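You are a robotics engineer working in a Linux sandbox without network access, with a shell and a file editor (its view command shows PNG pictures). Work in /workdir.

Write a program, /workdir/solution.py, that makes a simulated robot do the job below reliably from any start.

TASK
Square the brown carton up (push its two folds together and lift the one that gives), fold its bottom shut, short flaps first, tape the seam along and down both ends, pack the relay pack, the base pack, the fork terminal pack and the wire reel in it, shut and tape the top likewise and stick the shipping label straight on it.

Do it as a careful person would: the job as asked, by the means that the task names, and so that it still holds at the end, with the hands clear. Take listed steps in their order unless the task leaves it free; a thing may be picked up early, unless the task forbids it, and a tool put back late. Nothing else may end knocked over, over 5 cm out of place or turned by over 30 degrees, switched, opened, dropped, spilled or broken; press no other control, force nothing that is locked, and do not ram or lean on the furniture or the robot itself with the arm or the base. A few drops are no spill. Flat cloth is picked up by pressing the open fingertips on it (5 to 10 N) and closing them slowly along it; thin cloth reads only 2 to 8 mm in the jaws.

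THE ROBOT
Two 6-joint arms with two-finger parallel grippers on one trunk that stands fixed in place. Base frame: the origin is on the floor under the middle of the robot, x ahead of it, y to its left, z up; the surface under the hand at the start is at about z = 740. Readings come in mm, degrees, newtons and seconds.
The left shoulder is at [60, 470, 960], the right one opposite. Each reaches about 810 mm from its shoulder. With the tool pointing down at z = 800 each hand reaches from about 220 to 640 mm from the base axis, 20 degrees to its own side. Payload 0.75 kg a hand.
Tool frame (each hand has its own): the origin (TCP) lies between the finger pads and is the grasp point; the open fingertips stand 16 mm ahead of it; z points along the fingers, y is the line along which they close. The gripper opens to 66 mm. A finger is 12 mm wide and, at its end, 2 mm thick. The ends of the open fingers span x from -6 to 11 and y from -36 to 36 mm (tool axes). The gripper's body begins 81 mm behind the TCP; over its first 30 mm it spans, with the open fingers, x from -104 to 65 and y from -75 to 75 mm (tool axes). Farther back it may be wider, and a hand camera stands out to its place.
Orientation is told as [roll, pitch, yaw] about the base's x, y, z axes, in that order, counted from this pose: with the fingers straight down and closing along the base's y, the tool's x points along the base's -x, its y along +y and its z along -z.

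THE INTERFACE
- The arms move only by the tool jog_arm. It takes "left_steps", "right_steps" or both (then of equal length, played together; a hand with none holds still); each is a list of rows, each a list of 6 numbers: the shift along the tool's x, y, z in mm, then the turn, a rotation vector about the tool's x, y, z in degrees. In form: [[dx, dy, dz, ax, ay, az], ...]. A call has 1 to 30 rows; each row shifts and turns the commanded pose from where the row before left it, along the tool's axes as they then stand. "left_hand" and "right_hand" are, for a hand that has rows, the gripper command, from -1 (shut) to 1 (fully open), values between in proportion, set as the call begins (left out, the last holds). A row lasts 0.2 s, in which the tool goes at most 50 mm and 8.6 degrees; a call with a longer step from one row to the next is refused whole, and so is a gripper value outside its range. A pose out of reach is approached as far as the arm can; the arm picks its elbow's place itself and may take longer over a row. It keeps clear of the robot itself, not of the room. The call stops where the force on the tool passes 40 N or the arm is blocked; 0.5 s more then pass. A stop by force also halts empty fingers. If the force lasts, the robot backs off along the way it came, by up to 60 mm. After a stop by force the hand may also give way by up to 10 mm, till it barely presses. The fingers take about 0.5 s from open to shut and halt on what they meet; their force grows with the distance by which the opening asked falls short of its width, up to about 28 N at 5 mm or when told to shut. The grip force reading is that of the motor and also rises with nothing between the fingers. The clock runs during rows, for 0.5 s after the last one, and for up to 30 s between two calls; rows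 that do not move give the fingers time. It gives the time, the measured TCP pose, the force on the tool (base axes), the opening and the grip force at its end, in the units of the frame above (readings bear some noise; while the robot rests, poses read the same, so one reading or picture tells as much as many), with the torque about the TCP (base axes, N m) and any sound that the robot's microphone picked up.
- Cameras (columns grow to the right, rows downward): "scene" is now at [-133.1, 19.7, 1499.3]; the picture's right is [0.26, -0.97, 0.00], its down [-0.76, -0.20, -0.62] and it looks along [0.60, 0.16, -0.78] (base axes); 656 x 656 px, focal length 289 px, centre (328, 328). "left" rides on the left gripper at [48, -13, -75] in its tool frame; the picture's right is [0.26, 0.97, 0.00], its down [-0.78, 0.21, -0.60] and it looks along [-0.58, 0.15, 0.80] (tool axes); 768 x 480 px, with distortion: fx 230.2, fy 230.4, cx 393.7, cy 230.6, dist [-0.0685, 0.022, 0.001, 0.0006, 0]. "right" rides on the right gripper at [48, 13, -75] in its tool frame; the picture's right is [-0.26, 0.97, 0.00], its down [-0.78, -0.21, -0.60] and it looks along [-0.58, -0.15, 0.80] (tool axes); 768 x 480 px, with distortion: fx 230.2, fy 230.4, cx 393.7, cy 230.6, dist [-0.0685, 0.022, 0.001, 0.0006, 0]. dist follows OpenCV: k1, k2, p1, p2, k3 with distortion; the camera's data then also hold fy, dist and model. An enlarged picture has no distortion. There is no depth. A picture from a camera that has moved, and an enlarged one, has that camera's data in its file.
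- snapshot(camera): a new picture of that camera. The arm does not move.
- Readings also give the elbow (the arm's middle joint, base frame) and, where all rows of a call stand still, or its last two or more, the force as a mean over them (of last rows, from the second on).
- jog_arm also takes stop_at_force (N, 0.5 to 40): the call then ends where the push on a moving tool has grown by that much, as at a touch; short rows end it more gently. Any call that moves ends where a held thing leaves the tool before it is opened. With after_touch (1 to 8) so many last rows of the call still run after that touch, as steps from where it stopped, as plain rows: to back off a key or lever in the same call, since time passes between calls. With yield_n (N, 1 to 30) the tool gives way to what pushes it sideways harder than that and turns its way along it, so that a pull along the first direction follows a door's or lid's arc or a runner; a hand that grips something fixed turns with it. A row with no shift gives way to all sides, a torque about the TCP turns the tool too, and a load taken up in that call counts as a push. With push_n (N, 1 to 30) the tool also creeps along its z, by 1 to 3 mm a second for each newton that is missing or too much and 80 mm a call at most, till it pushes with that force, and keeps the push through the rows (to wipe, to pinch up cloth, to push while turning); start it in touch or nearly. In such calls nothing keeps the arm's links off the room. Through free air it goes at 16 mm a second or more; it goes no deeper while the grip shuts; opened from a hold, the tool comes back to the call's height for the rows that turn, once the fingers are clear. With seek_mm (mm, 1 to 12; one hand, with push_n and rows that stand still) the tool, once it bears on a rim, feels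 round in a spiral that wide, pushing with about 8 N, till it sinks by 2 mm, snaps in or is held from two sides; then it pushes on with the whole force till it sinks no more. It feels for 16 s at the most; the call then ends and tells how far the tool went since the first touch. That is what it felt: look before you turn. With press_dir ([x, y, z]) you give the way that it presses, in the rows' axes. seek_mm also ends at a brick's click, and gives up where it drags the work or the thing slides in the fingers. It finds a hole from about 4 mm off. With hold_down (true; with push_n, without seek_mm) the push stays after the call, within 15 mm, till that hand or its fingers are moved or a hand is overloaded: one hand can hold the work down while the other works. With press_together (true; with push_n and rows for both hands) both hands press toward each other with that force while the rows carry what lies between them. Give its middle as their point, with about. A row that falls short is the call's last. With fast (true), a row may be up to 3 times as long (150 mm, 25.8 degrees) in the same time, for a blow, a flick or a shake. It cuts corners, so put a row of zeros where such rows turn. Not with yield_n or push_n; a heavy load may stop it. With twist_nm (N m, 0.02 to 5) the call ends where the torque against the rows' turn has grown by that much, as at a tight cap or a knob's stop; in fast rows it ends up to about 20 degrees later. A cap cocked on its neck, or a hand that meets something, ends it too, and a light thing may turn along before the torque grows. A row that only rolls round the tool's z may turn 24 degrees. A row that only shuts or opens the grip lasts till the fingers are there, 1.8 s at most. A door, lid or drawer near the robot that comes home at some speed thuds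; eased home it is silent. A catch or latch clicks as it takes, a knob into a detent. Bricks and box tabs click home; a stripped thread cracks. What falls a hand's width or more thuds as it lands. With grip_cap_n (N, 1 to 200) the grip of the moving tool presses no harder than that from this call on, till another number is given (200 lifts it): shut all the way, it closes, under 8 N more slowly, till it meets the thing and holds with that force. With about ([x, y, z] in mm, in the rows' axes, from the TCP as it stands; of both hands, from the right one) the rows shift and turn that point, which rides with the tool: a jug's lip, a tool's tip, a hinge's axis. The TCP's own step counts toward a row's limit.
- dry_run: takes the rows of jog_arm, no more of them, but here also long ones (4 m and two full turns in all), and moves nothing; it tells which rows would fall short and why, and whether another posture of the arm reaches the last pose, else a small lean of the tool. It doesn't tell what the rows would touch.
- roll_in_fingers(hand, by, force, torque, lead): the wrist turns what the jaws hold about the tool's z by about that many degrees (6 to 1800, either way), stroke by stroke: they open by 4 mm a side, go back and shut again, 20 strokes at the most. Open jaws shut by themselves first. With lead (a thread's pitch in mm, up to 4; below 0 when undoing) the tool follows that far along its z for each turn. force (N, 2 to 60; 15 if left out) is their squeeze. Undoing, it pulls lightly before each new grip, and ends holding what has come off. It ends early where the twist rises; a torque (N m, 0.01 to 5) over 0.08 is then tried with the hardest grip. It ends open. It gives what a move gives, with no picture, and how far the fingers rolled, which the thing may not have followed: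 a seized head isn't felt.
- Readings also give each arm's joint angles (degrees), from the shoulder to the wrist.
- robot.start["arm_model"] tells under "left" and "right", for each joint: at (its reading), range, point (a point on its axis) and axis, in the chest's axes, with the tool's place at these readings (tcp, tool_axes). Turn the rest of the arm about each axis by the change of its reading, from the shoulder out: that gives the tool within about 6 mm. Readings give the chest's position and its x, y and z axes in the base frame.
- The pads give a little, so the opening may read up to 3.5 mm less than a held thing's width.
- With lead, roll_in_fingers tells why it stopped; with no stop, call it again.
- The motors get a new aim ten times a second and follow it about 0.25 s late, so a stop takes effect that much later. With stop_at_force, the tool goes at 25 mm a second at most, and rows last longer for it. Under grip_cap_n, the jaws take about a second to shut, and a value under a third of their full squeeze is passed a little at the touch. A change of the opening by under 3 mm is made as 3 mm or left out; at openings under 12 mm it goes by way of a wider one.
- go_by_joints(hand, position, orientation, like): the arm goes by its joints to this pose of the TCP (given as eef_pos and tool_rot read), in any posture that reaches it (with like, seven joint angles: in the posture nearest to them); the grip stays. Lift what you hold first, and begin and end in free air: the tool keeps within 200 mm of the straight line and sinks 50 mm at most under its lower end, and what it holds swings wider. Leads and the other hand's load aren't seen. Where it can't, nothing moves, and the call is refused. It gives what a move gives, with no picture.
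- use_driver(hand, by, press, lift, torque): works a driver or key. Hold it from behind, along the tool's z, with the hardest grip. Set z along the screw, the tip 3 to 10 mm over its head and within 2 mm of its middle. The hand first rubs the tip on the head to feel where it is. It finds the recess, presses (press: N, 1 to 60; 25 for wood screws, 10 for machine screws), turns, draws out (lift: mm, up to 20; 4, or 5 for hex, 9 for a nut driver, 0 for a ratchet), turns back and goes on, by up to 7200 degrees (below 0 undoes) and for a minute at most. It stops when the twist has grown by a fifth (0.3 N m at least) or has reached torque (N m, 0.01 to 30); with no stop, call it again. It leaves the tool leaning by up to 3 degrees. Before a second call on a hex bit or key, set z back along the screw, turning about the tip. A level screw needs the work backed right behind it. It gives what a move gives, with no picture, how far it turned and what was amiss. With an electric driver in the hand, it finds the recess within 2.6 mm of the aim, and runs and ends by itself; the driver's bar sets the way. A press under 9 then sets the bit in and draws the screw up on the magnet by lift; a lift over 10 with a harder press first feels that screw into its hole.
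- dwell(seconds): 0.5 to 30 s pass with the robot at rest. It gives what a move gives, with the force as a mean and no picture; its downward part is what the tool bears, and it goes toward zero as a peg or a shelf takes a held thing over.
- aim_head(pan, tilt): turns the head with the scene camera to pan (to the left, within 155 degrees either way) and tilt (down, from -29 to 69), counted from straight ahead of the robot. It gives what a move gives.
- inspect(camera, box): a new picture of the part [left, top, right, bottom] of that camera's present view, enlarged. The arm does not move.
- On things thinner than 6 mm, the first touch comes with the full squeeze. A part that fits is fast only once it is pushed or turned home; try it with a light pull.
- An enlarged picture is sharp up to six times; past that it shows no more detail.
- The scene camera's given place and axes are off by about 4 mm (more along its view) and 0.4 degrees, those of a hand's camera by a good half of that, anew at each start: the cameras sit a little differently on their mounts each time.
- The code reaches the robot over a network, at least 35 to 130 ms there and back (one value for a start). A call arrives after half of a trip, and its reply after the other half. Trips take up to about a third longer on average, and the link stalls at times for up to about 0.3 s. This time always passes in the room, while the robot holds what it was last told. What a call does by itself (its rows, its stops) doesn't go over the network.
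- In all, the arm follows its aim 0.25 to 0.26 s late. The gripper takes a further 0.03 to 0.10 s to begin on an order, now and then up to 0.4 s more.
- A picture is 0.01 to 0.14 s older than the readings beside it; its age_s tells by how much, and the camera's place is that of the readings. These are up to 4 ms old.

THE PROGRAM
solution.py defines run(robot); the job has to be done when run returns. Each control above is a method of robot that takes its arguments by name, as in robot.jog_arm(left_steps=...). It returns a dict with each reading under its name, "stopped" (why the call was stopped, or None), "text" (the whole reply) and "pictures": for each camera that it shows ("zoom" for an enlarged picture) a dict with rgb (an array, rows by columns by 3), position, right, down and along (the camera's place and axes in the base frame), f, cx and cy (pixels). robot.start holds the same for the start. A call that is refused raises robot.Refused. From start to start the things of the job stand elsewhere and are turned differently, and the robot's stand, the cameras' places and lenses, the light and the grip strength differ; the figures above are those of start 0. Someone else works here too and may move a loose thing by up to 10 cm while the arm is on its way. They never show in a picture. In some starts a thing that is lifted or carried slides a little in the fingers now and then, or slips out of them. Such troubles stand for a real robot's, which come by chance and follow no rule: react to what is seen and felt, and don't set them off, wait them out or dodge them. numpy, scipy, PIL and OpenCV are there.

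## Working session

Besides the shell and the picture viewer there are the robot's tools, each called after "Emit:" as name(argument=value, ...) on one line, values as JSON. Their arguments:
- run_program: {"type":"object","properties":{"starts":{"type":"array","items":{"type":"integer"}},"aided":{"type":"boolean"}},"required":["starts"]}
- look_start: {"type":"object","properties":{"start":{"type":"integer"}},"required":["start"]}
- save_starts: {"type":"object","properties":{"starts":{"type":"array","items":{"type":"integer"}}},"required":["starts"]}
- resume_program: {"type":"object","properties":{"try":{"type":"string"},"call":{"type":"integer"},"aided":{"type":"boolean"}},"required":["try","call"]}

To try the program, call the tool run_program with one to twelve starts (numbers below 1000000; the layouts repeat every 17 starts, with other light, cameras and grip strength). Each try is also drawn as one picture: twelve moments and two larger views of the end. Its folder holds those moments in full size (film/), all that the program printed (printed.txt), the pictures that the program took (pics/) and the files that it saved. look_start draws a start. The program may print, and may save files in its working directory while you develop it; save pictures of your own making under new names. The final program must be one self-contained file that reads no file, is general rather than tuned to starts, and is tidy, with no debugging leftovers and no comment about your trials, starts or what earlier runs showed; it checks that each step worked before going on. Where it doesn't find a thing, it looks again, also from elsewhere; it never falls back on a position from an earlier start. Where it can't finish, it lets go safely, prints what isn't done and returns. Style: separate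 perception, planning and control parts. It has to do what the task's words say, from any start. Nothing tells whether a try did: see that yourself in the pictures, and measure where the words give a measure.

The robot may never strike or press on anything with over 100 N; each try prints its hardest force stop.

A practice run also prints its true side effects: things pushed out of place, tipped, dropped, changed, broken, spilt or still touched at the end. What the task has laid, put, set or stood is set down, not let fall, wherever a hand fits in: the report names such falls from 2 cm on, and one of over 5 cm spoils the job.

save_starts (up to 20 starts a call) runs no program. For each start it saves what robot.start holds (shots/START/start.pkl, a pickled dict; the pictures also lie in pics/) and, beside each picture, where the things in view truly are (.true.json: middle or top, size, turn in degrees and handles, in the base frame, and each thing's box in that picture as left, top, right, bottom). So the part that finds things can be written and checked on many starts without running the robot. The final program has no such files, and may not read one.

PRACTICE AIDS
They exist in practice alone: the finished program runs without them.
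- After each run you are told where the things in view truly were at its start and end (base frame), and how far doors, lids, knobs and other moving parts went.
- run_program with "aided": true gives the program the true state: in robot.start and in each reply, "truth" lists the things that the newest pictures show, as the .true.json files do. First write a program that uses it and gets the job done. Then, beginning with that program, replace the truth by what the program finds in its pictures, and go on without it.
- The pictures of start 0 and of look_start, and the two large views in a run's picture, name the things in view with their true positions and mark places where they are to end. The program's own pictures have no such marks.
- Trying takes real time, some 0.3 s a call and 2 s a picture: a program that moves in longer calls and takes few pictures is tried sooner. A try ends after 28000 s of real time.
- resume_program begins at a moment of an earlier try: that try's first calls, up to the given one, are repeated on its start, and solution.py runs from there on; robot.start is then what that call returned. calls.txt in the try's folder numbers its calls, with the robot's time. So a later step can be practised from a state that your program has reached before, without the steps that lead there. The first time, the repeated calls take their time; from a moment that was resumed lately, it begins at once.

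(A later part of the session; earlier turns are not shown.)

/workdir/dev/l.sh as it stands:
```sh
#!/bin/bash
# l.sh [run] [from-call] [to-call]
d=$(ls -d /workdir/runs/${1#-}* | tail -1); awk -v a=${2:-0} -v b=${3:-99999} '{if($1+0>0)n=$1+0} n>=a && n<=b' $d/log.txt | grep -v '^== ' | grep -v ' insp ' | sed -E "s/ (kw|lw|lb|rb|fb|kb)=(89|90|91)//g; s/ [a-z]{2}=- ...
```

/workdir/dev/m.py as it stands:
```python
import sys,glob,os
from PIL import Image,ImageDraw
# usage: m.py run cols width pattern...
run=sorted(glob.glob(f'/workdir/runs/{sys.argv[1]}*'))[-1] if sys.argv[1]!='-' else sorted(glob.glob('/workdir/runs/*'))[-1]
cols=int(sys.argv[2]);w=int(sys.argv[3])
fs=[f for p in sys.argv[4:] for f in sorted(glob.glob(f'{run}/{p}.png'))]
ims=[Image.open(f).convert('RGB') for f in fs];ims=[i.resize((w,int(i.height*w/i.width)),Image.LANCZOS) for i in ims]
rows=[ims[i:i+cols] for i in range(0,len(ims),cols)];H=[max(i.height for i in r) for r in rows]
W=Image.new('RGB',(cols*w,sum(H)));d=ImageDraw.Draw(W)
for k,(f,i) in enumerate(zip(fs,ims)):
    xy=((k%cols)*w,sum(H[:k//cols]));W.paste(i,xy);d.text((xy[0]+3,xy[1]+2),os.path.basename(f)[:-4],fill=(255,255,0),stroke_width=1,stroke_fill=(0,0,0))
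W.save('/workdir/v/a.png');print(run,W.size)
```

```bash
cd /workdir; cat src/35_finding.py; grep -n "tape:" runs/101_start118/log.txt | grep insp | tail -12
```

```text
# ----------------------------------------------------------------------------------------------
# Perception: the things of the job
# ----------------------------------------------------------------------------------------------

Thing = namedtuple("Thing", "pose size")
Sleeve = namedtuple("Sleeve", "pose rise")
Bench = namedtuple("Bench", "near far left")
WIDE_REACHES = (50, 30, 20, 12, 8, 5)


def require(fit, what, seen=0.45, agreement=0.8):
    if fit.seen < seen or fit.agreement < agreement:
        raise Setback(f"the {what} is not seen as expected")
    return fit.values


def blobs(mask, least_area):
    contours, _ = cv2.findContours(np.uint8(mask), cv2.RETR_EXTERNAL, cv2.CHAIN_APPROX_SIMPLE)
    return [hull for hull in map(cv2.convexHull, contours) if cv2.contourArea(hull) >= least_area]


def filled(evidence):
    """Counts what a coloured rim encloses, such as a printed label, as part of the thing."""
    mask = np.zeros(evidence.shape, np.uint8)
    for hull in blobs(evidence > 0.5, 20):
        cv2.fillConvexPoly(mask, hull, 1)
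    return np.where(cv2.erode(mask, np.ones((3, 3))) > 0, np.float32(1), evidence)


def without(view, evidence, bodies):
    """The evidence with what belongs to other known bodies struck out."""
    mask = cv2.dilate(silhouette(view.pixels(bodies), evidence.shape), np.ones((9, 9)))
    return np.minimum(evidence, 1 - mask)


def find_bench(view, known):
    """The table's near and left edges, and the foot of the leaflet, which stands below its brown drawings."""
    xs, ys = np.arange(180, 420, 2), np.arange(-500, 600, 2)
    grey = sample(view.colours["grey"], view.pixels(block(xs, ys, (TABLE,))).reshape(len(xs), -1, 2))
    near = np.argmin(np.cumsum(grey[:, ys < 200].mean(1) - 0.42)[xs < 320])
    strip = grey[near + 3:near + 22, ys >= 0].mean(0)
    drawings = without(view, view.evidence("card", "orange"), known) > 0.5
    feet = [view.points(hull[:, 0], TABLE + 22) for hull in blobs(drawings, 100)]
    feet = [foot[:, 0].min() for foot in feet if foot[:, 0].min() > xs[near] + 340 and abs(foot[:, 1].mean()) < 480]
    return Bench(xs[near], min(feet, default=xs[near] + 390), 2 * np.argmax(np.cumsum(strip - 0.6)))


def spot_item(view, item, known):
    """The rough place of an item in a view of the whole table."""
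    evidence = without(view, filled(view.evidence(item.colour, hiding=())), known)
    shape = shape_of(drum(0, 0, item.size[1] / 2, (6, item.size[2])))
    score, spot = slide_to_match(view, np.maximum(evidence, -0.1), shape, (430, 50, 0), 420)
    if score < 3:
        raise Setback(f"nothing {item.colour} is in view")
    return on_table(*spot)


def items_before(view, item, rough):
    """The pixels of other items that lie no farther from the camera than this one."""
    mask, middle = np.zeros(view.rgb.shape[:2], np.uint8), place(rough, item.size[2] / 2 * Z)
    for colour in (other.colour for other in ITEMS.values() if other != item):
        for hull in blobs(view.colours[colour] > 0.5, 20):
            other = view.points(hull[:, 0], middle[2]).mean(0)
            if length(other - view.camera[:3, 3]) < length(middle - view.camera[:3, 3]) + 15:
                cv2.fillConvexPoly(mask, hull, 1)
    return mask > 0


def fit_item(view, item, rough, carton=None):
    """An item's place in a close view, with its size as it lies. Other items or a carton's near end may hide some."""
    floor = rough[2, 3] - TABLE
    evidence = view.evidence(item.colour, hiding=() if item.is_round or carton else ("dark",))
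    shown = ~items_before(view, item, rough)
    if carton:
        shown &= silhouette(view.pixels(carton.bodies()[6:8]), evidence.shape) == 0
    if item.is_round:
        ringed = evidence - cv2.blur(evidence, (45, 45)) + 2 * cv2.blur(view.colours["dark"], (45, 45)) * (evidence > 0)
        spot = best_match(view, evidence + ringed, REEL_DISC + floor * Z, [(*rough[:2, 3], 0)], 30)
        x, y, _ = require(fit_on_table(view, evidence * shown, REEL_DISC + floor * Z, spot), "reel")
        return Thing(on_table(x, y, 0, floor), item.size)
    evidence, fits = filled(evidence) * shown, {}
    spots = [spot_of(rough) + (0, 0, turn) for turn in ([0] if carton else range(0, 180, 15))]
    for size in (item.size, *(tuple(np.take(item.size, order)) for order in ((0, 2, 1), (1, 2, 0)))):
        shape = box_shape(*size) + floor * Z
        fits[size] = fit_on_table(view, evidence, shape, best_match(view, evidence, shape, spots, 40))
    size = max(fits, key=lambda size: fits[size].agreement + (0.3 if carton else 0.1) * (size == item.size))
    return Thing(on_table(*require(fits[size], f"{item.colour} pack", 0.2, 0.7), floor), size)


def colour_share(view, colour, points):
    return float(sample(view.colours[colour], view.pixels(points)[None]).mean())


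def shows_in_carton(view, item, carton):
    mouth = place(carton.rim, block(range(-60, HALF_LENGTH, 2), range(4 - HALF_WIDTH, HALF_WIDTH - 4, 2), (0,)))
    return colour_share(view, item.colour, mouth) > 0.008


def spot_feeder(view):
    behind_base = silhouette(view.pixels(shape_of(block((330, 900), (-900, 700), (TABLE,)))), view.rgb.shape[:2])
    return on_table(*best_match(view, view.colours["slate"] * behind_base - 0.25, FEEDER, [(560, 80, 0)], 220))


def label_evidence(view):
    return cv2.morphologyEx(view.evidence("white", hiding=()), cv2.MORPH_CLOSE, np.ones((7, 7)))


def fit_fed_label(view, rough):
    """The label on its feeder; its x points from the overhanging end to the other."""
    spots = [(*rough[:2, 3], yaw) for yaw in range(-40, 41, 10)]
    feeder = best_match(view, view.colours["slate"] - 0.25, FEEDER, spots, 50)
    return on_table(*require(fit_on_table(view, label_evidence(view), FED_LABEL, feeder), "label", agreement=0.7))


def spot_gun(view):
    spots = [(480, -550, yaw) for yaw in range(-180, 180, 15)]
    return on_table(*best_match(view, view.evidence("red", "orange"), GUN + GUN_HEIGHT * Z, spots, 300), GUN_HEIGHT)


def fit_lying_gun(view, rough):
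    evidence, shape = view.evidence("red", "orange"), GUN + GUN_HEIGHT * Z
    spot = best_match(view, evidence, shape, [(*rough[:2, 3], yaw_of(rough) + a) for a in (-12, 0, 12)], 30)
    return on_table(*require(fit_on_table(view, evidence, shape, spot), "tape gun", 0.3, 0.7), GUN_HEIGHT)


def fit_held_gun(view, rough):
    layer = Layer(view.evidence("red", "orange"),
                  lambda values: view.pixels(place(rough @ shift(-50) @ from_step(values) @ shift(50), GUN_WITH_TAPE)))
    fit = fit_outlines([layer], np.zeros(6), (8, 3, 10, 6, 8, 2), (120, 80, *WIDE_REACHES))
    return rough @ shift(-50) @ from_step(require(fit, "tape gun in the hand", 0.4, 0.75)) @ shift(50)


def spot_sleeve(view):
    """The rough place of the lying carton and the rise of its short walls."""
    evidence = view.evidence("card", hiding=())
    matches = [(*slide_to_match(view, evidence, sleeve_shape(rise), (400, -120, yaw), 300), rise)
               for rise in (FLAT_RISE, 30, 60, 90) for yaw in range(-60, 61, 12)]
    _, spot, rise = max(matches, key=lambda match: match[0])
    return Sleeve(on_table(*spot), rise)


def fit_sleeve(view, rough):
    layer = Layer(view.evidence("card", hiding=MAY_HIDE_CARD),
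                  lambda values: view.pixels(place(on_table(*values[:3]), sleeve_shape(values[3]))))
    _, spot = slide_to_match(view, layer.evidence, sleeve_shape(rough.rise), spot_of(rough.pose), 40)
    fit = fit_outlines([layer], (*spot, rough.rise), (30, 30, 20, 1 + abs(rough.rise) / 3), WIDE_REACHES)
    *spot, rise = require(fit, "lying carton", 0.4, 0.65)
    return Sleeve(on_table(*spot), rise)


def has_given(view, sleeve):
    """Whether the lifted fold has opened the carton, rather than tilted it as a whole."""
    tilt = (sleeve.rise - FLAT_RISE) * HALF_WIDTH / (HALF_WIDTH + HALF_LENGTH)
    shapes = sleeve_shape(sleeve.rise), place(shift(y=HALF_LENGTH) @ rx(-tilt) @ shift(y=-HALF_LENGTH), FLAT_CARTON)
    evidence = view.evidence("card", hiding=MAY_HIDE_CARD)
    opened, tilted = (fit_on_table(view, evidence, shape, spot_of(sleeve.pose)) for shape in shapes)
    return opened.agreement > tilted.agreement


def spot_carton(view, carton):
    shape = carton._replace(pose=np.eye(4)).bodies()
    spots = [spot_of(carton.pose) + (0, 0, turn) for turn in range(-90, 90, 12)]
    return carton._replace(pose=on_table(*best_match(view, view.evidence("card", hiding=()), shape, spots, 200)))


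def fit_carton(view, rough):
    """The standing carton's place, and the angles of those flaps that show in its outline."""
    def fitted(values):
        return Carton(on_table(*values[:3]), rough.is_upright, tuple(values[4:]))

    def fit_from(guess):
        _, spot = slide_to_match(view, layer.evidence, guess._replace(pose=np.eye(4)).bodies(), spot_of(guess.pose), 30)
        spread = (20, 20, 15, 3, *(2 if angle > 70 else 15 for angle in guess.flaps))
        return fit_outlines([layer], (*spot, 90, *guess.flaps), spread, WIDE_REACHES)

    layer = Layer(view.evidence("card", "orange", hiding=MAY_HIDE_CARD),
                  lambda values: view.pixels(fitted(values).bodies(values[3])))
    fit = fit_from(rough)
    if fit.agreement < 0.8:
        others = [fit_from(rough.with_long_flaps(*angles))
                  for angles in ((-40, -40), (0, 0), (0, 54), (54, 0), (54, 54), (90, 90))]
        fit = max([fit, *others], key=lambda other: other.agreement + 0.06 * (other is fit))
    return fitted(require(fit, "carton", 0.35, 0.7))


def tape_gaps(view, carton):
    """The number of places on the seam and the near end that are no yellower than the card beside them."""
    def yellowness(x, ys, z):
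        red, _, blue = np.median(sample(view.rgb, view.pixels(place(carton.rim, block((x,), ys, (z,))))[None])[0], 0)
        return math.log((red + 3) / (blue + 3))

    places = [(x, CARD / 2) for x in range(-102, 103, 12)] + [(-HALF_LENGTH - CARD, z) for z in (-12, -24, -36)]
    return sum(yellowness(x, range(-14, 15), z) - yellowness(x, np.r_[-55:-36, 36:55], z) < 0.2 for x, z in places)


def fit_stuck_label(view, carton):
    """The label's pose on the carton's top."""
    top = place(carton.rim, box_shape(2 * HALF_LENGTH, 2 * HALF_WIDTH, CARD / 2))
    evidence = label_evidence(view) * silhouette(view.pixels(top), view.rgb.shape[:2])
    height = top[..., 2].max() - TABLE
    spot = best_match(view, evidence, LABEL + height * Z, [spot_of(carton.pose)], 60)
    return on_table(*require(fit_on_table(view, evidence, LABEL + height * Z, spot), "stuck label", 0.4, 0.7), height)


340:343 t795 insp tape:2038  
396:398 t933 insp tape:2038  
397:399 t933 insp tape:2039  
651:625 t1484 insp tape:2038  
709:682 t1626 insp tape:2038  
772:744 t1774 insp tape:2038  
830:801 t1917 insp tape:2038  
891:861 t2064 insp tape:2038  
```

```bash
cd /workdir; tail -12 runs/101_start118/log.txt | cut -c1-200; python3 dev/m.py 101_start118 3 430 v/0343 v/0398 v/0625 v/0744 v/0801 v/0861
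```

```text
899 t2164 jog_ run_tape:2113  l[330 -17 183] o50 C[ 288 -140  792] y158 t90 ft=90 kb=90 kt=90 kw=89 lt=90 lw=89 rt=90
902 t2175 jog_ run_tape:2115  r[ 264 -226  367] o22 rol[ -29 -171   76] q[ 46  55 125] TRUE[ -25 -169   71] d3 lean-5/1 C[ 288 -140  792] y158 t90 fb=90 ft=90 kt=90 kw=89 lt=90 lw=89 rt=90 heard: snap
903 t2176 jog_ run_tape:2115  r[ 265 -226  367] o22 rol[ -28 -171   77] q[ 45  55 125] TRUE[ -24 -171   71] d3 lean-5/1 C[ 288 -140  792] y158 t90 fb=90 ft=90 kt=90 kw=89 lt=90 lw=89 rt=90
904 t2177 jog_ tape:2045  r[ 273 -233  393] o22 rol[ -10 -177  101] q[ 41  59 128] TRUE[  -4 -177   95] d3 lean-3/0 C[ 288 -140  792] y158 t90 fb=90 ft=90 kt=90 kw=89 lt=90 lw=89 rt=90
905 t2184 jog_ tape:2045  r[ 305 -490  200] o22 rol[ 321 -355   17] q[ 12  60 -14] TRUE[ 317 -346   18] d3 lean60/30 C[ 288 -140  792] y158 t90 fb=90 ft=90 lt=90 lw=89
906 t2186 jog_ tape:2045  r[ 348 -571  195] o22 rol[ 377 -383    6] q[  7  61 -38] TRUE[ 370 -376    6] d2 lean57/26 C[ 288 -140  792] y158 t90
907 t2188 jog_ tape:2045  r[ 349 -573  116] o22 rol[ 379 -384  -73] q[  8  45 -41] TRUE[ 372 -378  -72] d2 lean57/26 C[ 288 -140  792] y158 t90
908 t2192 jog_ tape:2045  r[ 351 -574    8] o22 rol[ 382 -386 -180] q[ 15  21 -48] TRUE[ 397 -374  -84] d1 lean84/5 C[ 288 -140  792] y158 t90
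909 t2194 jog_ tape:2045  r[ 350 -575    5] o22 C[ 288 -140  792] y158 t90
910 t2196 jog_ tape:2045  r[ 350 -575    5] o56 C[ 288 -140  792] y158 t90
911 t2198 jog_ tape:2045  r[ 338 -573   46] o56 C[ 288 -140  792] y158 t90
912 t2201 jog_ tape:2046  r[ 339 -574  151] o56 C[ 288 -140  792] y158 t90
/workdir/runs/101_start118 (1290, 860)
```

View /workdir/v/a.png

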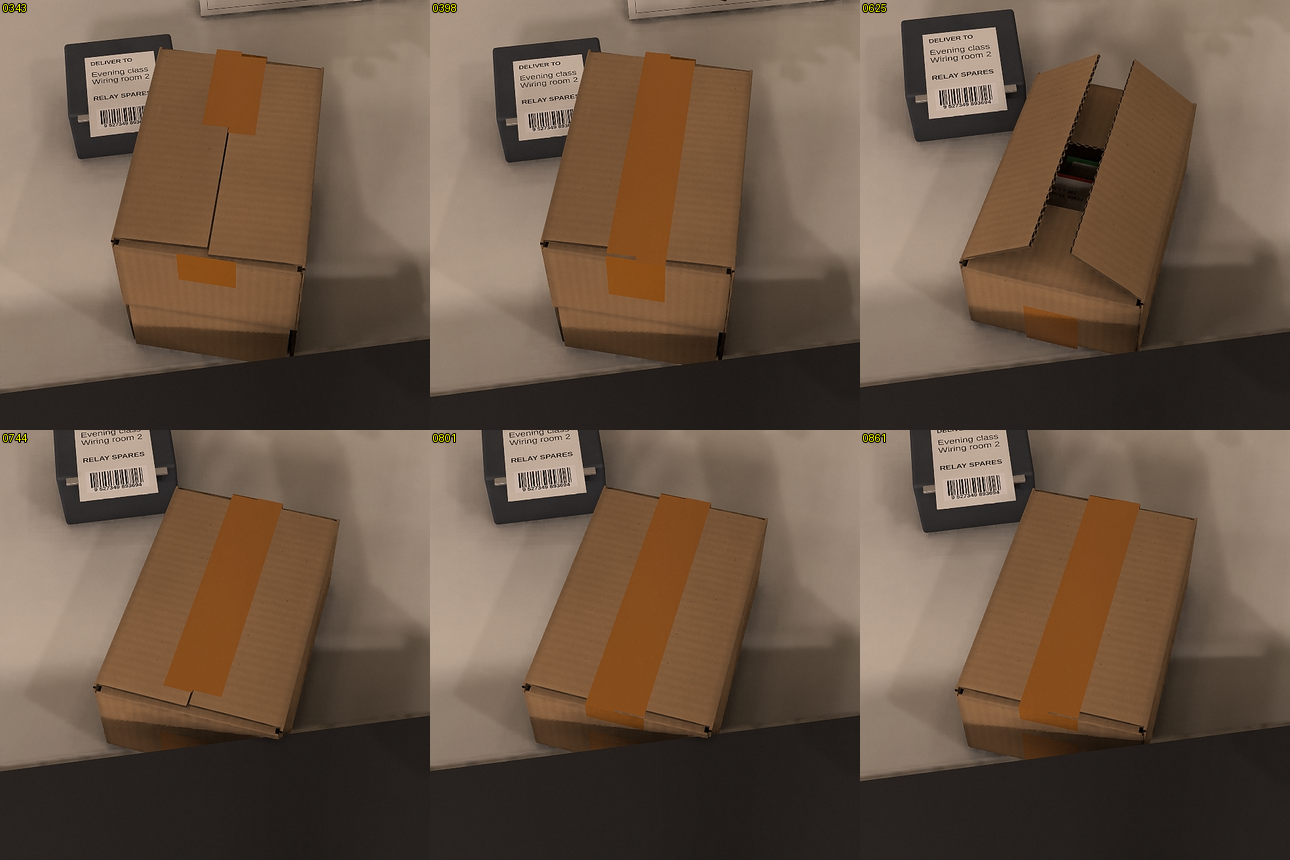

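```bash
cd /workdir; grep -n "ROLLER" src/20_models.py; cat > dev/tq.py <<'E'
import sys,re,glob,numpy as np
R=[]
for f in sorted(glob.glob(f'/workdir/runs/{sys.argv[1]}*/log.txt')):
    runs=[]
    for l in open(f):
        if 'hold_flaps_shut' in l and (not runs or runs[-1]): runs.append([])
        m=re.search(r' (roll|run_tape):(\d+).*rol\[([^]]*)\].*TRUE\[([^]]*)\] d(\S+) lean(\S+)',l)
        if m:
            e,t=[list(map(int,x.split())) for x in m.group(3,4)]
            if runs[-1] and runs[-1][-1][0]==m[2]: runs[-1].pop()
            runs[-1].append((m[2],e,t,int(m[5]),m[1]))
    for r in runs:
        if not r: continue
        L=sorted({int(x[0]) for x in r if x[4]=='roll'})[-2:];r=[x for x in r if int(x[0]) in L]
        if len(r)==8: print(f.split('/')[-2][-3:],' | '.join(f"{e[0]},{e[2]} +{t[0]-e[0]},{t[2]-e[2]} d{d}" for i,(_,e,t,d,_) in enumerate(r) if i in (0,2,4,5,6)))
E
python3 dev/tq.py 101
```

```text
110:ROLLER, ROLLER_RADIUS = np.array([141.5, -50.5, 0]), 12
111:GUN_WITH_TAPE = shape_of(*GUN, np.vstack([drum(*ROLLER[:2], ROLLER_RADIUS, (-24, 24), 12), block((75,), (35,), (-24, 24))]))
102 117,-41 +15,3 d4 | 97,8 +7,6 d2 | 55,3 +11,12 d4 | -131,-14 +-2,-3 d-2 | -118,-14 +-1,-4 d-2
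102 114,-40 +12,1 d4 | 93,5 +6,11 d3 | 55,1 +9,15 d5 | -135,-18 +2,5 d1 | -124,-11 +-3,-1 d-1
113 109,-40 +17,-2 d6 | 97,4 +6,11 d5 | 55,0 +10,15 d6 | -118,-2 +12,19 d8 | -118,-13 +0,5 d2
114 110,-43 +17,-1 d6 | 96,4 +6,11 d4 | 56,-1 +11,16 d6 | -119,-4 +15,20 d8 | -122,-13 +0,1 d1
114 109,-39 +17,-1 d6 | 98,6 +6,9 d4 | 54,0 +13,16 d6 | -119,-4 +15,20 d8 | -124,-10 +-1,0 d1
116 113,-41 +16,1 d4 | 95,6 +10,8 d3 | 54,-1 +14,14 d5 | -123,-6 +19,20 d7 | -120,-14 +-1,-5 d-3
116 112,-40 +15,2 d5 | 95,5 +6,9 d3 | 53,0 +9,14 d4 | -121,-6 +14,21 d6 | -123,-13 +-1,4 d1
118 106,-41 +23,-2 d6 | 98,5 +15,9 d4 | 55,-3 +22,17 d7 | -121,-10 +27,24 d10 | -123,-13 +9,-1 d1
118 107,-39 +24,-2 d6 | 95,6 +12,8 d4 | 52,-2 +19,16 d7 | -122,-7 +22,22 d8 | -118,-11 +-2,-16 d-5
118 106,-40 +20,-2 d6 | 99,1 +14,13 d6 | 54,-8 +22,24 d9 | -121,-14 +25,28 d11 | -123,-13 +-4,-1 d1
118 105,-42 +20,-3 d6 | 101,0 +15,14 d6 | 54,-10 +22,25 d9 | -121,-18 +27,34 d12 | -120,-12 +-7,-15 d-5
118 102,-39 +25,-7 d7 | 104,-2 +20,7 d5 | 63,-16 +64,14 d7 | -121,-19 +84,35 d14 | -104,-15 +74,31 d11
118 106,-41 +19,-2 d6 | 97,5 +10,11 d4 | 56,-2 +14,16 d6 | -119,-6 +18,22 d9 | -132,-12 +6,6 d3
118 104,-42 +23,-2 d6 | 96,1 +15,13 d5 | 54,-6 +19,20 d7 | -122,-12 +26,28 d10 | -128,-15 +-1,-6 d-1
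118 106,-42 +20,-2 d6 | 95,2 +13,13 d5 | 53,-6 +20,22 d8 | -122,-14 +25,30 d11 | -133,-12 +8,5 d2
120 108,-42 +21,-6 d5 | 103,4 +17,4 d3 | 55,-2 +28,16 d7 | -119,-4 +29,19 d7 | -111,-16 +-15,2 d1
120 112,-40 +16,0 d4 | 95,6 +9,9 d3 | 53,0 +14,16 d6 | -124,-6 +19,21 d7 | -126,-15 +1,2 d0
```

```bash
cd /workdir; bash dev/l.sh 101_start116 260 292 | cut -c1-220; python3 dev/m.py 101_start116 2 600 v/0265 v/$(grep "insp hold_flaps" runs/101_start116/log.txt | sed -n 2p | awk '{printf "%04d",$1}')
```

```text
260 t578 jog_ seen_hold:2076  r[ 315 -264  384] o22 rol[  -7 -186   26] q[ 48  53 122] TRUE[   2 -167   18] d2 lean-5/-15 fb=53 kb=48
   fit tape gun in the hand [10.9  0.7 -5.6  1.6  4.2  1.2] 0.76 0.90
263 t583 jog_ hold_flaps_shut:2088  l[ 270 -100  234] o50 C[ 310 -158  866] y-14 t90 fb=53 kb=48
264 t585 jog_ hold_flaps_shut:2089  l[269 -89 204] o50 C[ 308 -153  866] y-15 t90 fb=76 kb=75 kt=4
   fit carton [326.4 -78.5 -14.6  89.2  90.   75.7  90.   75.7] 0.56 0.98
SETBACK the long flaps are not held down
266 t588 jog_ back_off:1815  r[ 313 -264  397] o22 rol[   5 -174   27] q[ 47  55 124] TRUE[   5 -171   31] d0 lean-5/-16 C[ 308 -152  866] y-15 t90 fb=76 kb=75
267 t594 jog_ back_off:1815  r[ 334 -532  226] o22 rol[ 294 -428  -41] q[ 22  67 -20] TRUE[ 290 -428  -38] d-1 lean56/32 C[ 308 -152  866] y-15 t90 fb=76 kb=75
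268 t598 jog_ back_off:1815  r[ 419 -745  196] o22 rol[ 400 -520  -68] q[ 12  72 -73] TRUE[ 398 -522  -64] d-1 lean58/23 C[ 308 -152  866] y-15 t90 fb=76 kb=75
269 t600 jog_ back_off:1815  r[ 420 -744  118] o22 rol[ 401 -519 -145] q[ 13  59 -76] TRUE[ 400 -523 -141] d-1 lean58/23 C[ 308 -152  866] y-15 t90 fb=76 kb=75
270 t604 jog_ back_off:1815  r[ 421 -749   13] o22 rol[ 405 -525 -250] q[ 15  43 -79] TRUE[ 419 -512 -158] d2 lean83/7 C[ 308 -152  866] y-15 t90 fb=76 kb=75
271 t605 jog_ back_off:1815  r[ 419 -748    7] o22 C[ 308 -152  866] y-15 t90 fb=76 kb=75
272 t607 jog_ back_off:1815  r[ 419 -750    7] o56 C[ 308 -152  866] y-15 t90 fb=76 kb=75
273 t608 jog_ back_off:1815  r[ 412 -749   49] o56 C[ 308 -152  866] y-15 t90 fb=76 kb=75
274 t610 jog_ back_off:1815  l[269 -89 204] o66 C[ 303 -150  866] y-15 t90 fb=76 kb=76 kw=87 lw=87
275 t613 jog_ back_off:1815  l[278 -61 311] o66 C[ 301 -130  866] y-19 t90 fb=53 kb=48 kw=88 lw=88
278 t619 jog_ back_off:1815  r[ 412 -750   49] o66 C[ 301 -130  866] y-19 t90
279 t623 jog_ back_off:1815  r[ 408 -752  282] o66 C[ 301 -130  866] y-19 t90
   fit carton [328.8 -58.7 -19.5  87.8  90.   75.4  90.   75.6] 0.69 0.87
   fit tape gun [ 451.1 -711.3   29.9] 0.86 0.96
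285 t630 jog_ take_gun:2055  r[ 419 -748   65] o55 
   fit tape gun [ 451.  -711.4   29.9] 0.87 0.96
287 t633 jog_ take_gun:2060  r[ 417 -747    3] o55 
288 t637 jog_ take_gun:2061  r[ 419 -746    3] o22 
289 t641 jog_ take_gun:2064  r[ 420 -747  114] o22 rol[ 453 -511 -125] q[ 13  59 -75] TRUE[ 448 -514 -134] d0 lean61/19 
290 t643 jog_ take_gun:2065  r[ 418 -745  114] o22 rol[ 450 -509 -126] q[ 13  59 -75] TRUE[ 444 -511 -135] d1 lean60/19 
291 t645 jog_ take_gun:2066  r[ 419 -747  195] o22 rol[ 452 -511  -45] q[ 12  72 -73] TRUE[ 446 -513  -53] d0 lean61/19 
292 t651 jog_ seen_hold:2076  r[ 249 -291  315] o22 rol[ 125 -281    4] q[35 55 70] TRUE[ 124 -257   -7] d1 lean20/25 fb=53 kb=48 kw=88 lw=88
/workdir/runs/101_start116 (1200, 600)
```

View /workdir/v/a.png

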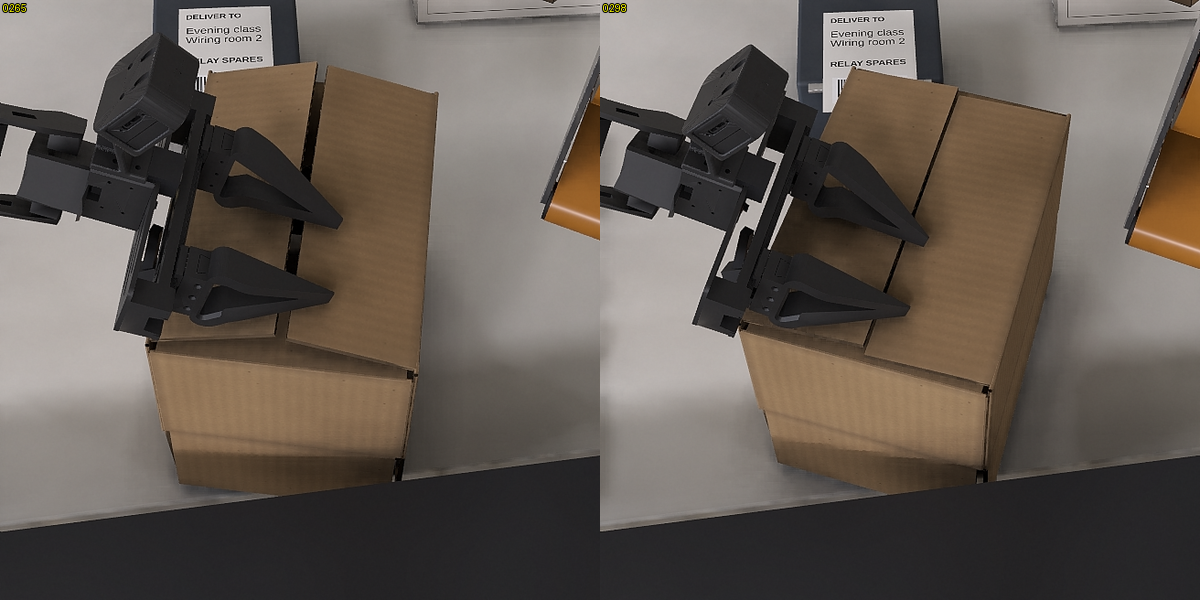

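```bash
cd /workdir; cat > dev/hq.py <<'E'
import sys,re,glob,numpy as np
for f in sorted(glob.glob(f'/workdir/runs/{sys.argv[1]}*/log.txt')):
    L=open(f).read().split('\n');c=None
    for i,l in enumerate(L):
        if 'insp hold_flaps' in l:
            pre=[x for x in L[:i] if 'fit carton' in x][-1];g=lambda x:np.array(list(map(float,re.search(r'\[([^]]*)\]',x)[1].split())))
            a,b=g(pre),g(L[i+1]);o=''
            for x in L[i-2:i]:
                p=g(x);y=np.radians(a[2]);d=p[:2]-a[:2];o+=f" x{np.cos(y)*d[0]+np.sin(y)*d[1]:.0f} r{76.5-(-np.sin(y)*d[0]+np.cos(y)*d[1]):.0f} z{p[2]:.0f} "+' '.join(re.findall(r'\w\w=\d+',x))+' |'
            print(f.split('/')[-2][-3:],l.split()[0],np.int32(a),o,np.round(b[:3]-a[:3]),b[[5,7]])
E
python3 dev/hq.py 101; grep -h "fold_short" runs/101_start116/log.txt runs/101_start118/log.txt | grep jog | awk 'NR%5==0' | cut -c1-200 | head
```

```text
102 235 [335 -56 -22  86  90  50  88  52]  x-50 r106 z236 fb=53 ft=2 kb=50 kw=87 lb=90 lw=87 | x-53 r89 z186 fb=90 ft=2 kb=89 kt=2 kw=87 lb=90 lw=87 | [1. 0. 0.] [90.5 87.8]
102 460 [333 -59 -19  90  85  50  87  53]  x-51 r105 z161 fb=90 ft=53 kb=90 kt=51 kw=89 lt=88 rt=88 | x-52 r90 z112 fb=90 ft=90 kb=90 kt=89 kw=89 lt=90 rt=90 | [ 1. -0.  0.] [88.6 89.8]
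113 270 [325 -95 -17  89  87  46  85  52]  x-52 r105 z235 fb=53 ft=2 kb=47 kw=91 lb=88 lw=91 rb=90 | x-52 r90 z187 fb=90 kb=89 kt=2 kw=91 lb=90 lw=91 rb=90 | [1. 2. 0.] [89.7 89.9]
114 283 [320 -61 -15  90  87  48  86  53]  x-51 r105 z236 fb=53 ft=2 kb=49 kw=90 lb=90 lw=90 | x-52 r89 z187 fb=90 ft=2 kb=89 kt=2 kw=90 lb=90 lw=90 | [0. 0. 0.] [89.9 89.6]
114 509 [324 -60 -24  88  84  49  88  53]  x-53 r105 z162 fb=90 ft=53 kb=90 kt=50 kw=90 lb=90 lt=87 lw=90 | x-54 r90 z113 fb=90 ft=90 kb=90 kt=89 kw=90 lb=90 lt=90 lw=90 | [ 0. -1.  0.] [90.1 88.6]
116 265 [326 -83 -14  89  85  48  86  53]  x-51 r106 z234 fb=53 ft=2 kb=48 kw=90 lb=89 lw=90 | x-55 r96 z204 fb=76 kb=75 kt=4 kw=89 lb=89 lw=89 | [-0.  5. -0.] [75.7 75.7]
116 298 [328 -58 -19  87  90  75  90  75]  x-51 r106 z234 fb=53 kb=48 kt=2 kw=88 lb=89 lw=88 | x-54 r91 z186 fb=90 kb=88 kt=3 kw=88 lb=90 lw=88 | [-2. -0. -4.] [89.6 88.3]
116 505 [333 -76 -24  90  85  50  85  52]  x-50 r106 z160 fb=90 ft=53 kb=90 kt=50 kw=89 lb=90 lt=88 lw=89 | x-53 r90 z113 fb=90 ft=90 kb=90 kt=88 kw=89 lb=90 lt=90 lw=89 | [ 1.  1. -0.] [88.9 89.5]
118 270 [332 -88 -13  89  87  47  85  53]  x-51 r105 z236 fb=53 ft=2 kb=48 kw=90 lb=88 lw=90 | x-53 r95 z204 fb=76 kb=75 kt=4 kw=90 lb=89 lw=90 | [ 0.  5. -0.] [74.4 75.5]
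118 303 [333 -67 -15  88  90  74  90  75]  x-51 r105 z236 fb=53 kb=48 kt=2 kw=88 lb=89 lw=88 | x-51 r89 z186 fb=90 kb=88 kt=3 kw=88 lb=90 lw=88 | [-0.  3. -1.] [88.6 88.1]
118 359 [340 -67 -15  87  89  88  90  87]  x-51 r107 z236 fb=90 kb=90 kw=88 lb=90 lw=88 rb=90 | x-51 r89 z186 fb=90 kb=90 kw=88 lb=90 lw=88 rb=90 | [ 0. -0.  0.] [89.9 89. ]
118 588 [336 -77 -24  90  84  49  88  52]  x-51 r106 z161 fb=90 ft=53 kb=90 kt=50 kw=89 lt=88 rt=88 | x-52 r89 z111 fb=90 ft=90 kb=90 kt=88 kw=89 lb=90 lt=90 rt=90 | [ 1.  0. -0.] [88.3 89.7]
118 641 [343 -79 -23  90  89  53  90  51]  x-50 r106 z159 fb=90 ft=53 kb=90 kt=53 kw=89 lt=88 rt=88 | x-53 r89 z111 fb=90 ft=90 kb=90 kt=89 kw=89 lt=90 rt=90 | [ 1. -0.  0.] [88.3 89.6]
118 699 [345 -79 -23  90  89  87  90  89]  x-52 r104 z159 fb=90 ft=90 kb=90 kt=90 kw=89 lt=90 rt=90 | x-52 r87 z111 fb=90 ft=90 kb=90 kt=90 kw=89 lt=90 rt=90 | [ 0. -0.  0.] [88.4 89.1]
118 761 [306 -63 -23  91  89  87  90  88]  x-52 r105 z162 fb=90 ft=90 kb=90 kt=90 kw=89 lt=90 rt=90 | x-54 r90 z111 fb=90 ft=90 kb=90 kt=90 kw=89 lt=90 rt=90 | [ 0. -0.  0.] [88.5 89.3]
118 818 [307 -63 -23  91  89  87  90  88]  x-52 r106 z162 fb=90 ft=90 kb=90 kt=90 kw=89 lt=90 rt=90 | x-51 r88 z112 fb=90 ft=90 kb=90 kt=90 kw=89 lt=90 rt=90 | [0. 0. 0.] [88.4 89.3]
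118 877 [314 -65 -22  91  89  87  90  88]  x-52 r105 z161 fb=90 ft=90 kb=90 kt=90 kw=89 lt=90 rt=90 | x-53 r89 z111 fb=90 ft=90 kb=90 kt=90 kw=89 lt=90 rt=90 | [ 0. -0.  0.] [88.7 89.3]
120 277 [328 -57 -17  89  86  47  85  53]  x-50 r105 z233 fb=53 ft=2 kb=48 kw=89 lb=88 lw=89 | x-53 r90 z186 fb=90 ft=2 kb=89 kt=2 kw=90 lb=90 lw=90 | [-0.  1. -1.] [90.  89.1]
120 486 [335 -58 -20  89  83  49  87  53]  x-51 r104 z161 fb=90 ft=53 kb=90 kt=49 kw=90 lb=90 lt=87 lw=90 | x-54 r91 z111 fb=90 ft=90 kb=90 kt=89 kw=90 lb=90 lt=90 lw=90 | [0. 0. 0.] [89.2 89.2]
228 t493 jog_ fold_short_flaps:2016  l[223 -70 154] o60 r[434 -86 154] o60 C[ 310 -153  866] y-15 t90 kw=89 lb=122 lw=89 rb=120
466 t1057 jog_ fold_short_flaps:2012  l[233 -43  75] o20 r[430 -97  72] o27 C[ 303 -144  792] y154 t90 kb=90 kt=-42 kw=88 lb=90 lt=139 lw=88 rb=90 rt=146
228 t497 jog_ fold_short_flaps:2012  l[225 -74 149] o22 r[431 -94 145] o21 C[ 307 -161  866] y-15 t90 kw=90 lb=142 lw=90 rb=149 stopped in row 3 (right hand): the held thing left the tool; the command
549 t1262 jog_ fold_short_flaps:2011  l[231 -45  73] o61 r[ 438 -103   72] o60 C[ 305 -149  792] y155 t90 fb=90 kb=90 kw=88 lb=90 lt=131 lw=88 rb=90 rt=129
```

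```bash
cd /workdir; bash dev/l.sh 101_start110 160 204 | cut -c1-190; python3 dev/m.py 101_start110 3 430 $(ls runs/101_start110/v/*.png | sed 's/.*\/v/v/;s/.png//' | awk -F/ '$2>=174 && $2<=215' | head -6)
```

```text
161 t295 jog_ back_off:1815  l[442 146 210] o66 C[378 -40 742] y-79 t0
162 t297 jog_ back_off:1815  l[439 151 285] o66 C[378 -40 742] y-79 t0
165 t301 jog_ back_off:1815  r[383 -84 152] o66 C[378 -40 742] y-79 t0
166 t304 jog_ back_off:1815  r[384 -94 283] o66 C[378 -40 742] y-79 t0
   fit lying carton [381.6 -37.6  11.5   2.2] 0.71 0.95
172 t314 jog_ draw_carton_in:1902  l[371  12  35] o66 r[ 420 -225   34] o66 C[378 -40 742] y-79 t0
173 t319 jog_ draw_carton_in:1903  l[385  42  32] o66 r[ 381 -199   34] o66 C[385 -10 742] y-91 t0
174 t321 jog_ draw_carton_in:1904  l[385  40 153] o66 r[ 382 -201  152] o66 C[385 -10 742] y-91 t0
   fit lying carton [388.7  -7.4  -0.6   2.2] 0.60 0.87
   fit lying carton [388.8  -7.4  -0.6   2.2] 0.60 0.88
179 t327 jog_ lift_fold:1924  l[391 128  39] o50 r[ 384 -294   37] o50 C[385 -10 742] y-91 t0
180 t328 jog_ lift_fold:1925  r[ 386 -293   36] o50 C[385 -10 742] y-91 t0
181 t333 jog_ lift_fold:1926  l[391 112   2] o50 r[ 386 -267   -1] o50 C[387  -5 742] y-90 t0
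182 t336 jog_ lift_fold:1928  l[392 111   2] o50 r[ 387 -264   29] o50 C[388  -5 742] y-90 t0 kw=13 lw=13
184 t343 jog_ lift_fold:1934  l[392 105  17] o50 r[ 387 -175  135] o50 C[389 -11 751] y-91 t5 kw=74 lw=74
185 t345 jog_ lift_fold:1934  l[392 105  17] o50 r[ 386 -151  142] o50 C[389 -11 751] y-91 t5 kw=84 lw=84
186 t358 dwel lift_fold:1935  C[390 -11 751] y-91 t5 kw=84 lw=84
187 t362 jog_ lift_fold:1936  l[391 106  16] o50 r[ 387 -284  142] o50 C[391 -18 742] y-90 t0 kw=36 lw=36
   fit lying carton [394.1 -15.7   0.   36.8] 0.73 0.90
189 t364 jog_ bend_past_square:1944  r[ 386 -285  167] o50 C[391 -18 742] y-90 t0 kw=36 lw=36
193 t371 jog_ bend_past_square:1946  r[ 395 -281  114] o26 C[391 -18 742] y-90 t0 kw=36 lw=36
194 t377 jog_ bend_past_square:1947  r[ 397 -145  136] o32 C[396  -4 742] y-89 t0 kw=70 lw=71
195 t379 jog_ bend_past_square:1947  r[ 397 -122  143] o33 C[396  -4 742] y-89 t0 kw=80 lw=80
196 t381 jog_ bend_past_square:1948  l[389 132  45] o50 C[395  31 742] y-90 t0 kw=66 lw=66 stopped in row 4 (right hand): the held thing left the tool; the commanded pose is now the measured
197 t385 jog_ bend_past_square:1948  l[391 250 201] o50 C[395  55 746] y-90 t2 kw=54 lw=54
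198 t389 jog_ bend_past_square:1949  r[397 -23 106] o26 C[394  87 742] y-90 t0 kw=37 lw=37
199 t408 dwel bend_past_square:1950  C[394  87 742] y-90 t0 kw=37 lw=37
200 t415 jog_ bend_past_square:1951  r[ 396 -228  209] o26 C[394  87 742] y-90 t0 kw=37 lw=37
201 t416 jog_ bend_past_square:1951  r[ 396 -243  219] o26 C[394  87 742] y-90 t0 kw=37 lw=37
   fit lying carton [396.6  88.6  -0.   37.5] 0.80 1.00
/workdir/runs/101_start110 (1290, 860)
```

View /workdir/v/a.png

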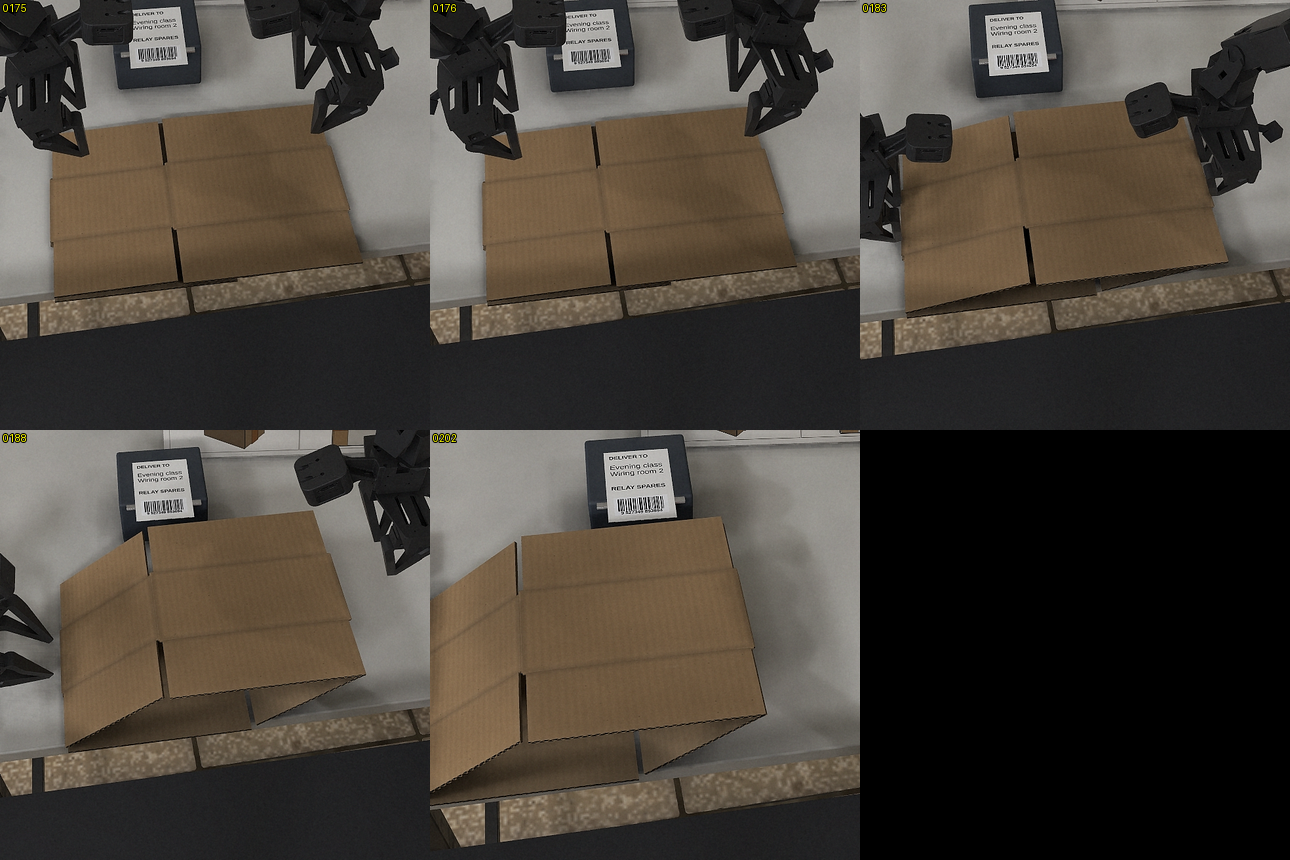

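```bash
cd /workdir; for r in 102 113 114 116 118 120; do echo == $r; grep -E "lift_fold:193[56]|bend_past_square:19(47|48|49|50)" runs/101_start$r/log.txt | tac | awk '!s[$4]++' | tac | sed 's/t[0-9]* jog_//;s/bend_past_square//;s/lift_fold//' | cut -c1-120; done
```

```text
== 102
142 t268 dwel :1935  C[338  -4 745] y-89 t2 kw=79 lw=79
143  :1936  l[341 104   6] o50 r[ 355 -290  143] o50 C[340  -6 742] y-88 t0 kw=33 lw=33
151  :1947  r[ 348 -107  147] o29 C[342  -6 742] y-88 t0 kw=91 lw=91
152  :1948  l[345 247 197] o50 C[342  -6 742] y-88 t0 kw=91 lw=91
153  :1949  r[350 -17 107] o26 C[347 -11 742] y-88 t0 kw=135 lw=135
154 t317 dwel :1950  C[347 -10 742] y-88 t0 kw=135 lw=135
== 113
173 t324 dwel :1935  C[318 -72 745] y-90 t2 kw=80 lw=80
174  :1936  l[311  44   7] o50 r[ 327 -348  142] o50 C[317 -76 742] y-91 t0 kw=33 lw=33
182  :1947  r[ 317 -171  147] o30 C[319 -72 742] y-90 t0 kw=90 lw=90
183  :1948  l[313 187 194] o50 C[319 -72 742] y-90 t0 kw=90 lw=90
184  :1949  r[322 -78 107] o26 C[324 -79 742] y-91 t0 kw=135 lw=135
185 t372 dwel :1950  C[324 -78 742] y-91 t0 kw=135 lw=135
== 114
188 t369 dwel :1935  C[324 -22 745] y-90 t2 kw=80 lw=80
189  :1936  l[322  86   7] o50 r[ 320 -308  142] o50 C[325 -24 742] y-89 t0 kw=33 lw=33
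197  :1947  r[ 319 -126  147] o29 C[326 -23 742] y-89 t0 kw=91 lw=91
198  :1948  l[321 226 194] o50 C[326 -23 742] y-89 t0 kw=91 lw=91
199  :1949  r[321 -36 107] o26 C[328 -28 742] y-90 t0 kw=135 lw=135
200 t418 dwel :1950  C[328 -28 742] y-90 t0 kw=135 lw=135
== 116
171 t319 dwel :1935  C[338 -35 746] y-92 t1 kw=79 lw=79
172  :1936  l[344  78   6] o51 r[ 328 -317  143] o50 C[338 -36 742] y-92 t0 kw=32 lw=32
180  :1947  r[ 330 -132  146] o29 C[338 -35 742] y-93 t0 kw=92 lw=92
181  :1948  l[343 216 194] o50 C[338 -35 742] y-93 t0 kw=92 lw=92
182  :1949  r[338 -42 107] o26 C[343 -39 742] y-92 t0 kw=135 lw=135
183 t368 dwel :1950  C[343 -38 742] y-92 t0 kw=135 lw=135
== 118
171 t336 dwel :1935  C[320  -6 745] y-91 t2 kw=80 lw=80
172  :1936  l[320 108   6] o50 r[ 314 -286  143] o50 C[320  -5 744] y-91 t1 kw=33 lw=33
180  :1947  r[324 -99 148] o30 C[323  -4 745] y-91 t2 kw=94 lw=94
181  :1948  l[320 251 195] o50 C[323  -4 742] y-91 t0 kw=92 lw=92
182  :1949  r[328  -9 108] o26 C[327  -7 742] y-91 t0 kw=135 lw=135
183 t386 dwel :1950  C[327  -6 742] y-91 t0 kw=135 lw=135
== 120
181 t354 dwel :1935  C[328  -7 745] y-90 t2 kw=79 lw=79
182  :1936  l[329 108   6] o50 r[ 329 -287  142] o50 C[329 -11 742] y-90 t0 kw=32 lw=32
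190  :1947  r[ 326 -103  147] o29 C[330  -9 742] y-89 t0 kw=91 lw=91
191  :1948  l[329 248 195] o50 C[330  -9 742] y-89 t0 kw=91 lw=91
192  :1949  r[329 -13 106] o26 C[335 -14 742] y-90 t0 kw=135 lw=135
193 t403 dwel :1950  C[335 -13 742] y-90 t0 kw=135 lw=135
```

```bash
cd /workdir; grep -E "fit carton|SETBACK|checkpoint" runs/101_start113/log.txt | sed -n '/checkpoint 3[3-9]/,$p' | head -24 | cut -c1-150; python3 dev/m.py 101_start113 3 430 $(ls runs/101_start113/v/*.png | sed 's/.*\/v/v/;s/.png//' | awk -F/ '$2>=372 && $2<=392' | head -6)
```

```text
== checkpoint 343 10
   fit carton [327.2  -2.5  -3.   88.5   0.4 -40.5  -5.7 -42.3] 0.40 0.74
== checkpoint 344 11
== checkpoint 344 11
   fit carton [327.1  -2.6  -3.   88.4   0.2 -40.5  -5.7 -41.7] 0.38 0.73
== checkpoint 360 11
   fit carton [326.9  -2.6  -3.   88.3  -0.  -40.5  -5.7 -40.9] 0.39 0.73
== checkpoint 362 12
== checkpoint 362 12
   fit carton [326.9  -2.6  -3.   88.3  -0.  -40.5  -5.7 -41. ] 0.38 0.72
== checkpoint 376 12
   fit carton [324.   -1.2  -2.7  88.2  -0.4 -40.1  -5.7 -41.8] 0.36 0.69
   fit carton [298.1  25.9 -89.5  86.9  -0.  -53.6  12.3 -32. ] 0.12 0.22
   fit carton [299.2  29.5 -92.6  89.8   2.2 -69.9  14.2 -30.3] 0.22 0.31
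SETBACK the carton is not seen as expected
== checkpoint 389 12
   fit carton [324.1  -1.3  -2.7  88.3  -0.4 -40.3  -5.7 -41.5] 0.37 0.73
== checkpoint 391 13
== checkpoint 391 13
   fit carton [324.   -1.3  -2.7  88.2  -0.5 -40.2  -5.7 -41.7] 0.33 0.71
   fit carton [324.7  -6.9 -73.7  89.1  -0.4 -71.4 -26.5 -53.7] 0.16 0.20
   fit carton [326.7  -6.7 -73.7  88.5  -0.4 -80.4 -29.5 -42.3] 0.16 0.21
SETBACK the carton is not seen as expected
== checkpoint 400 13
/workdir/runs/101_start113 (1290, 860)
```

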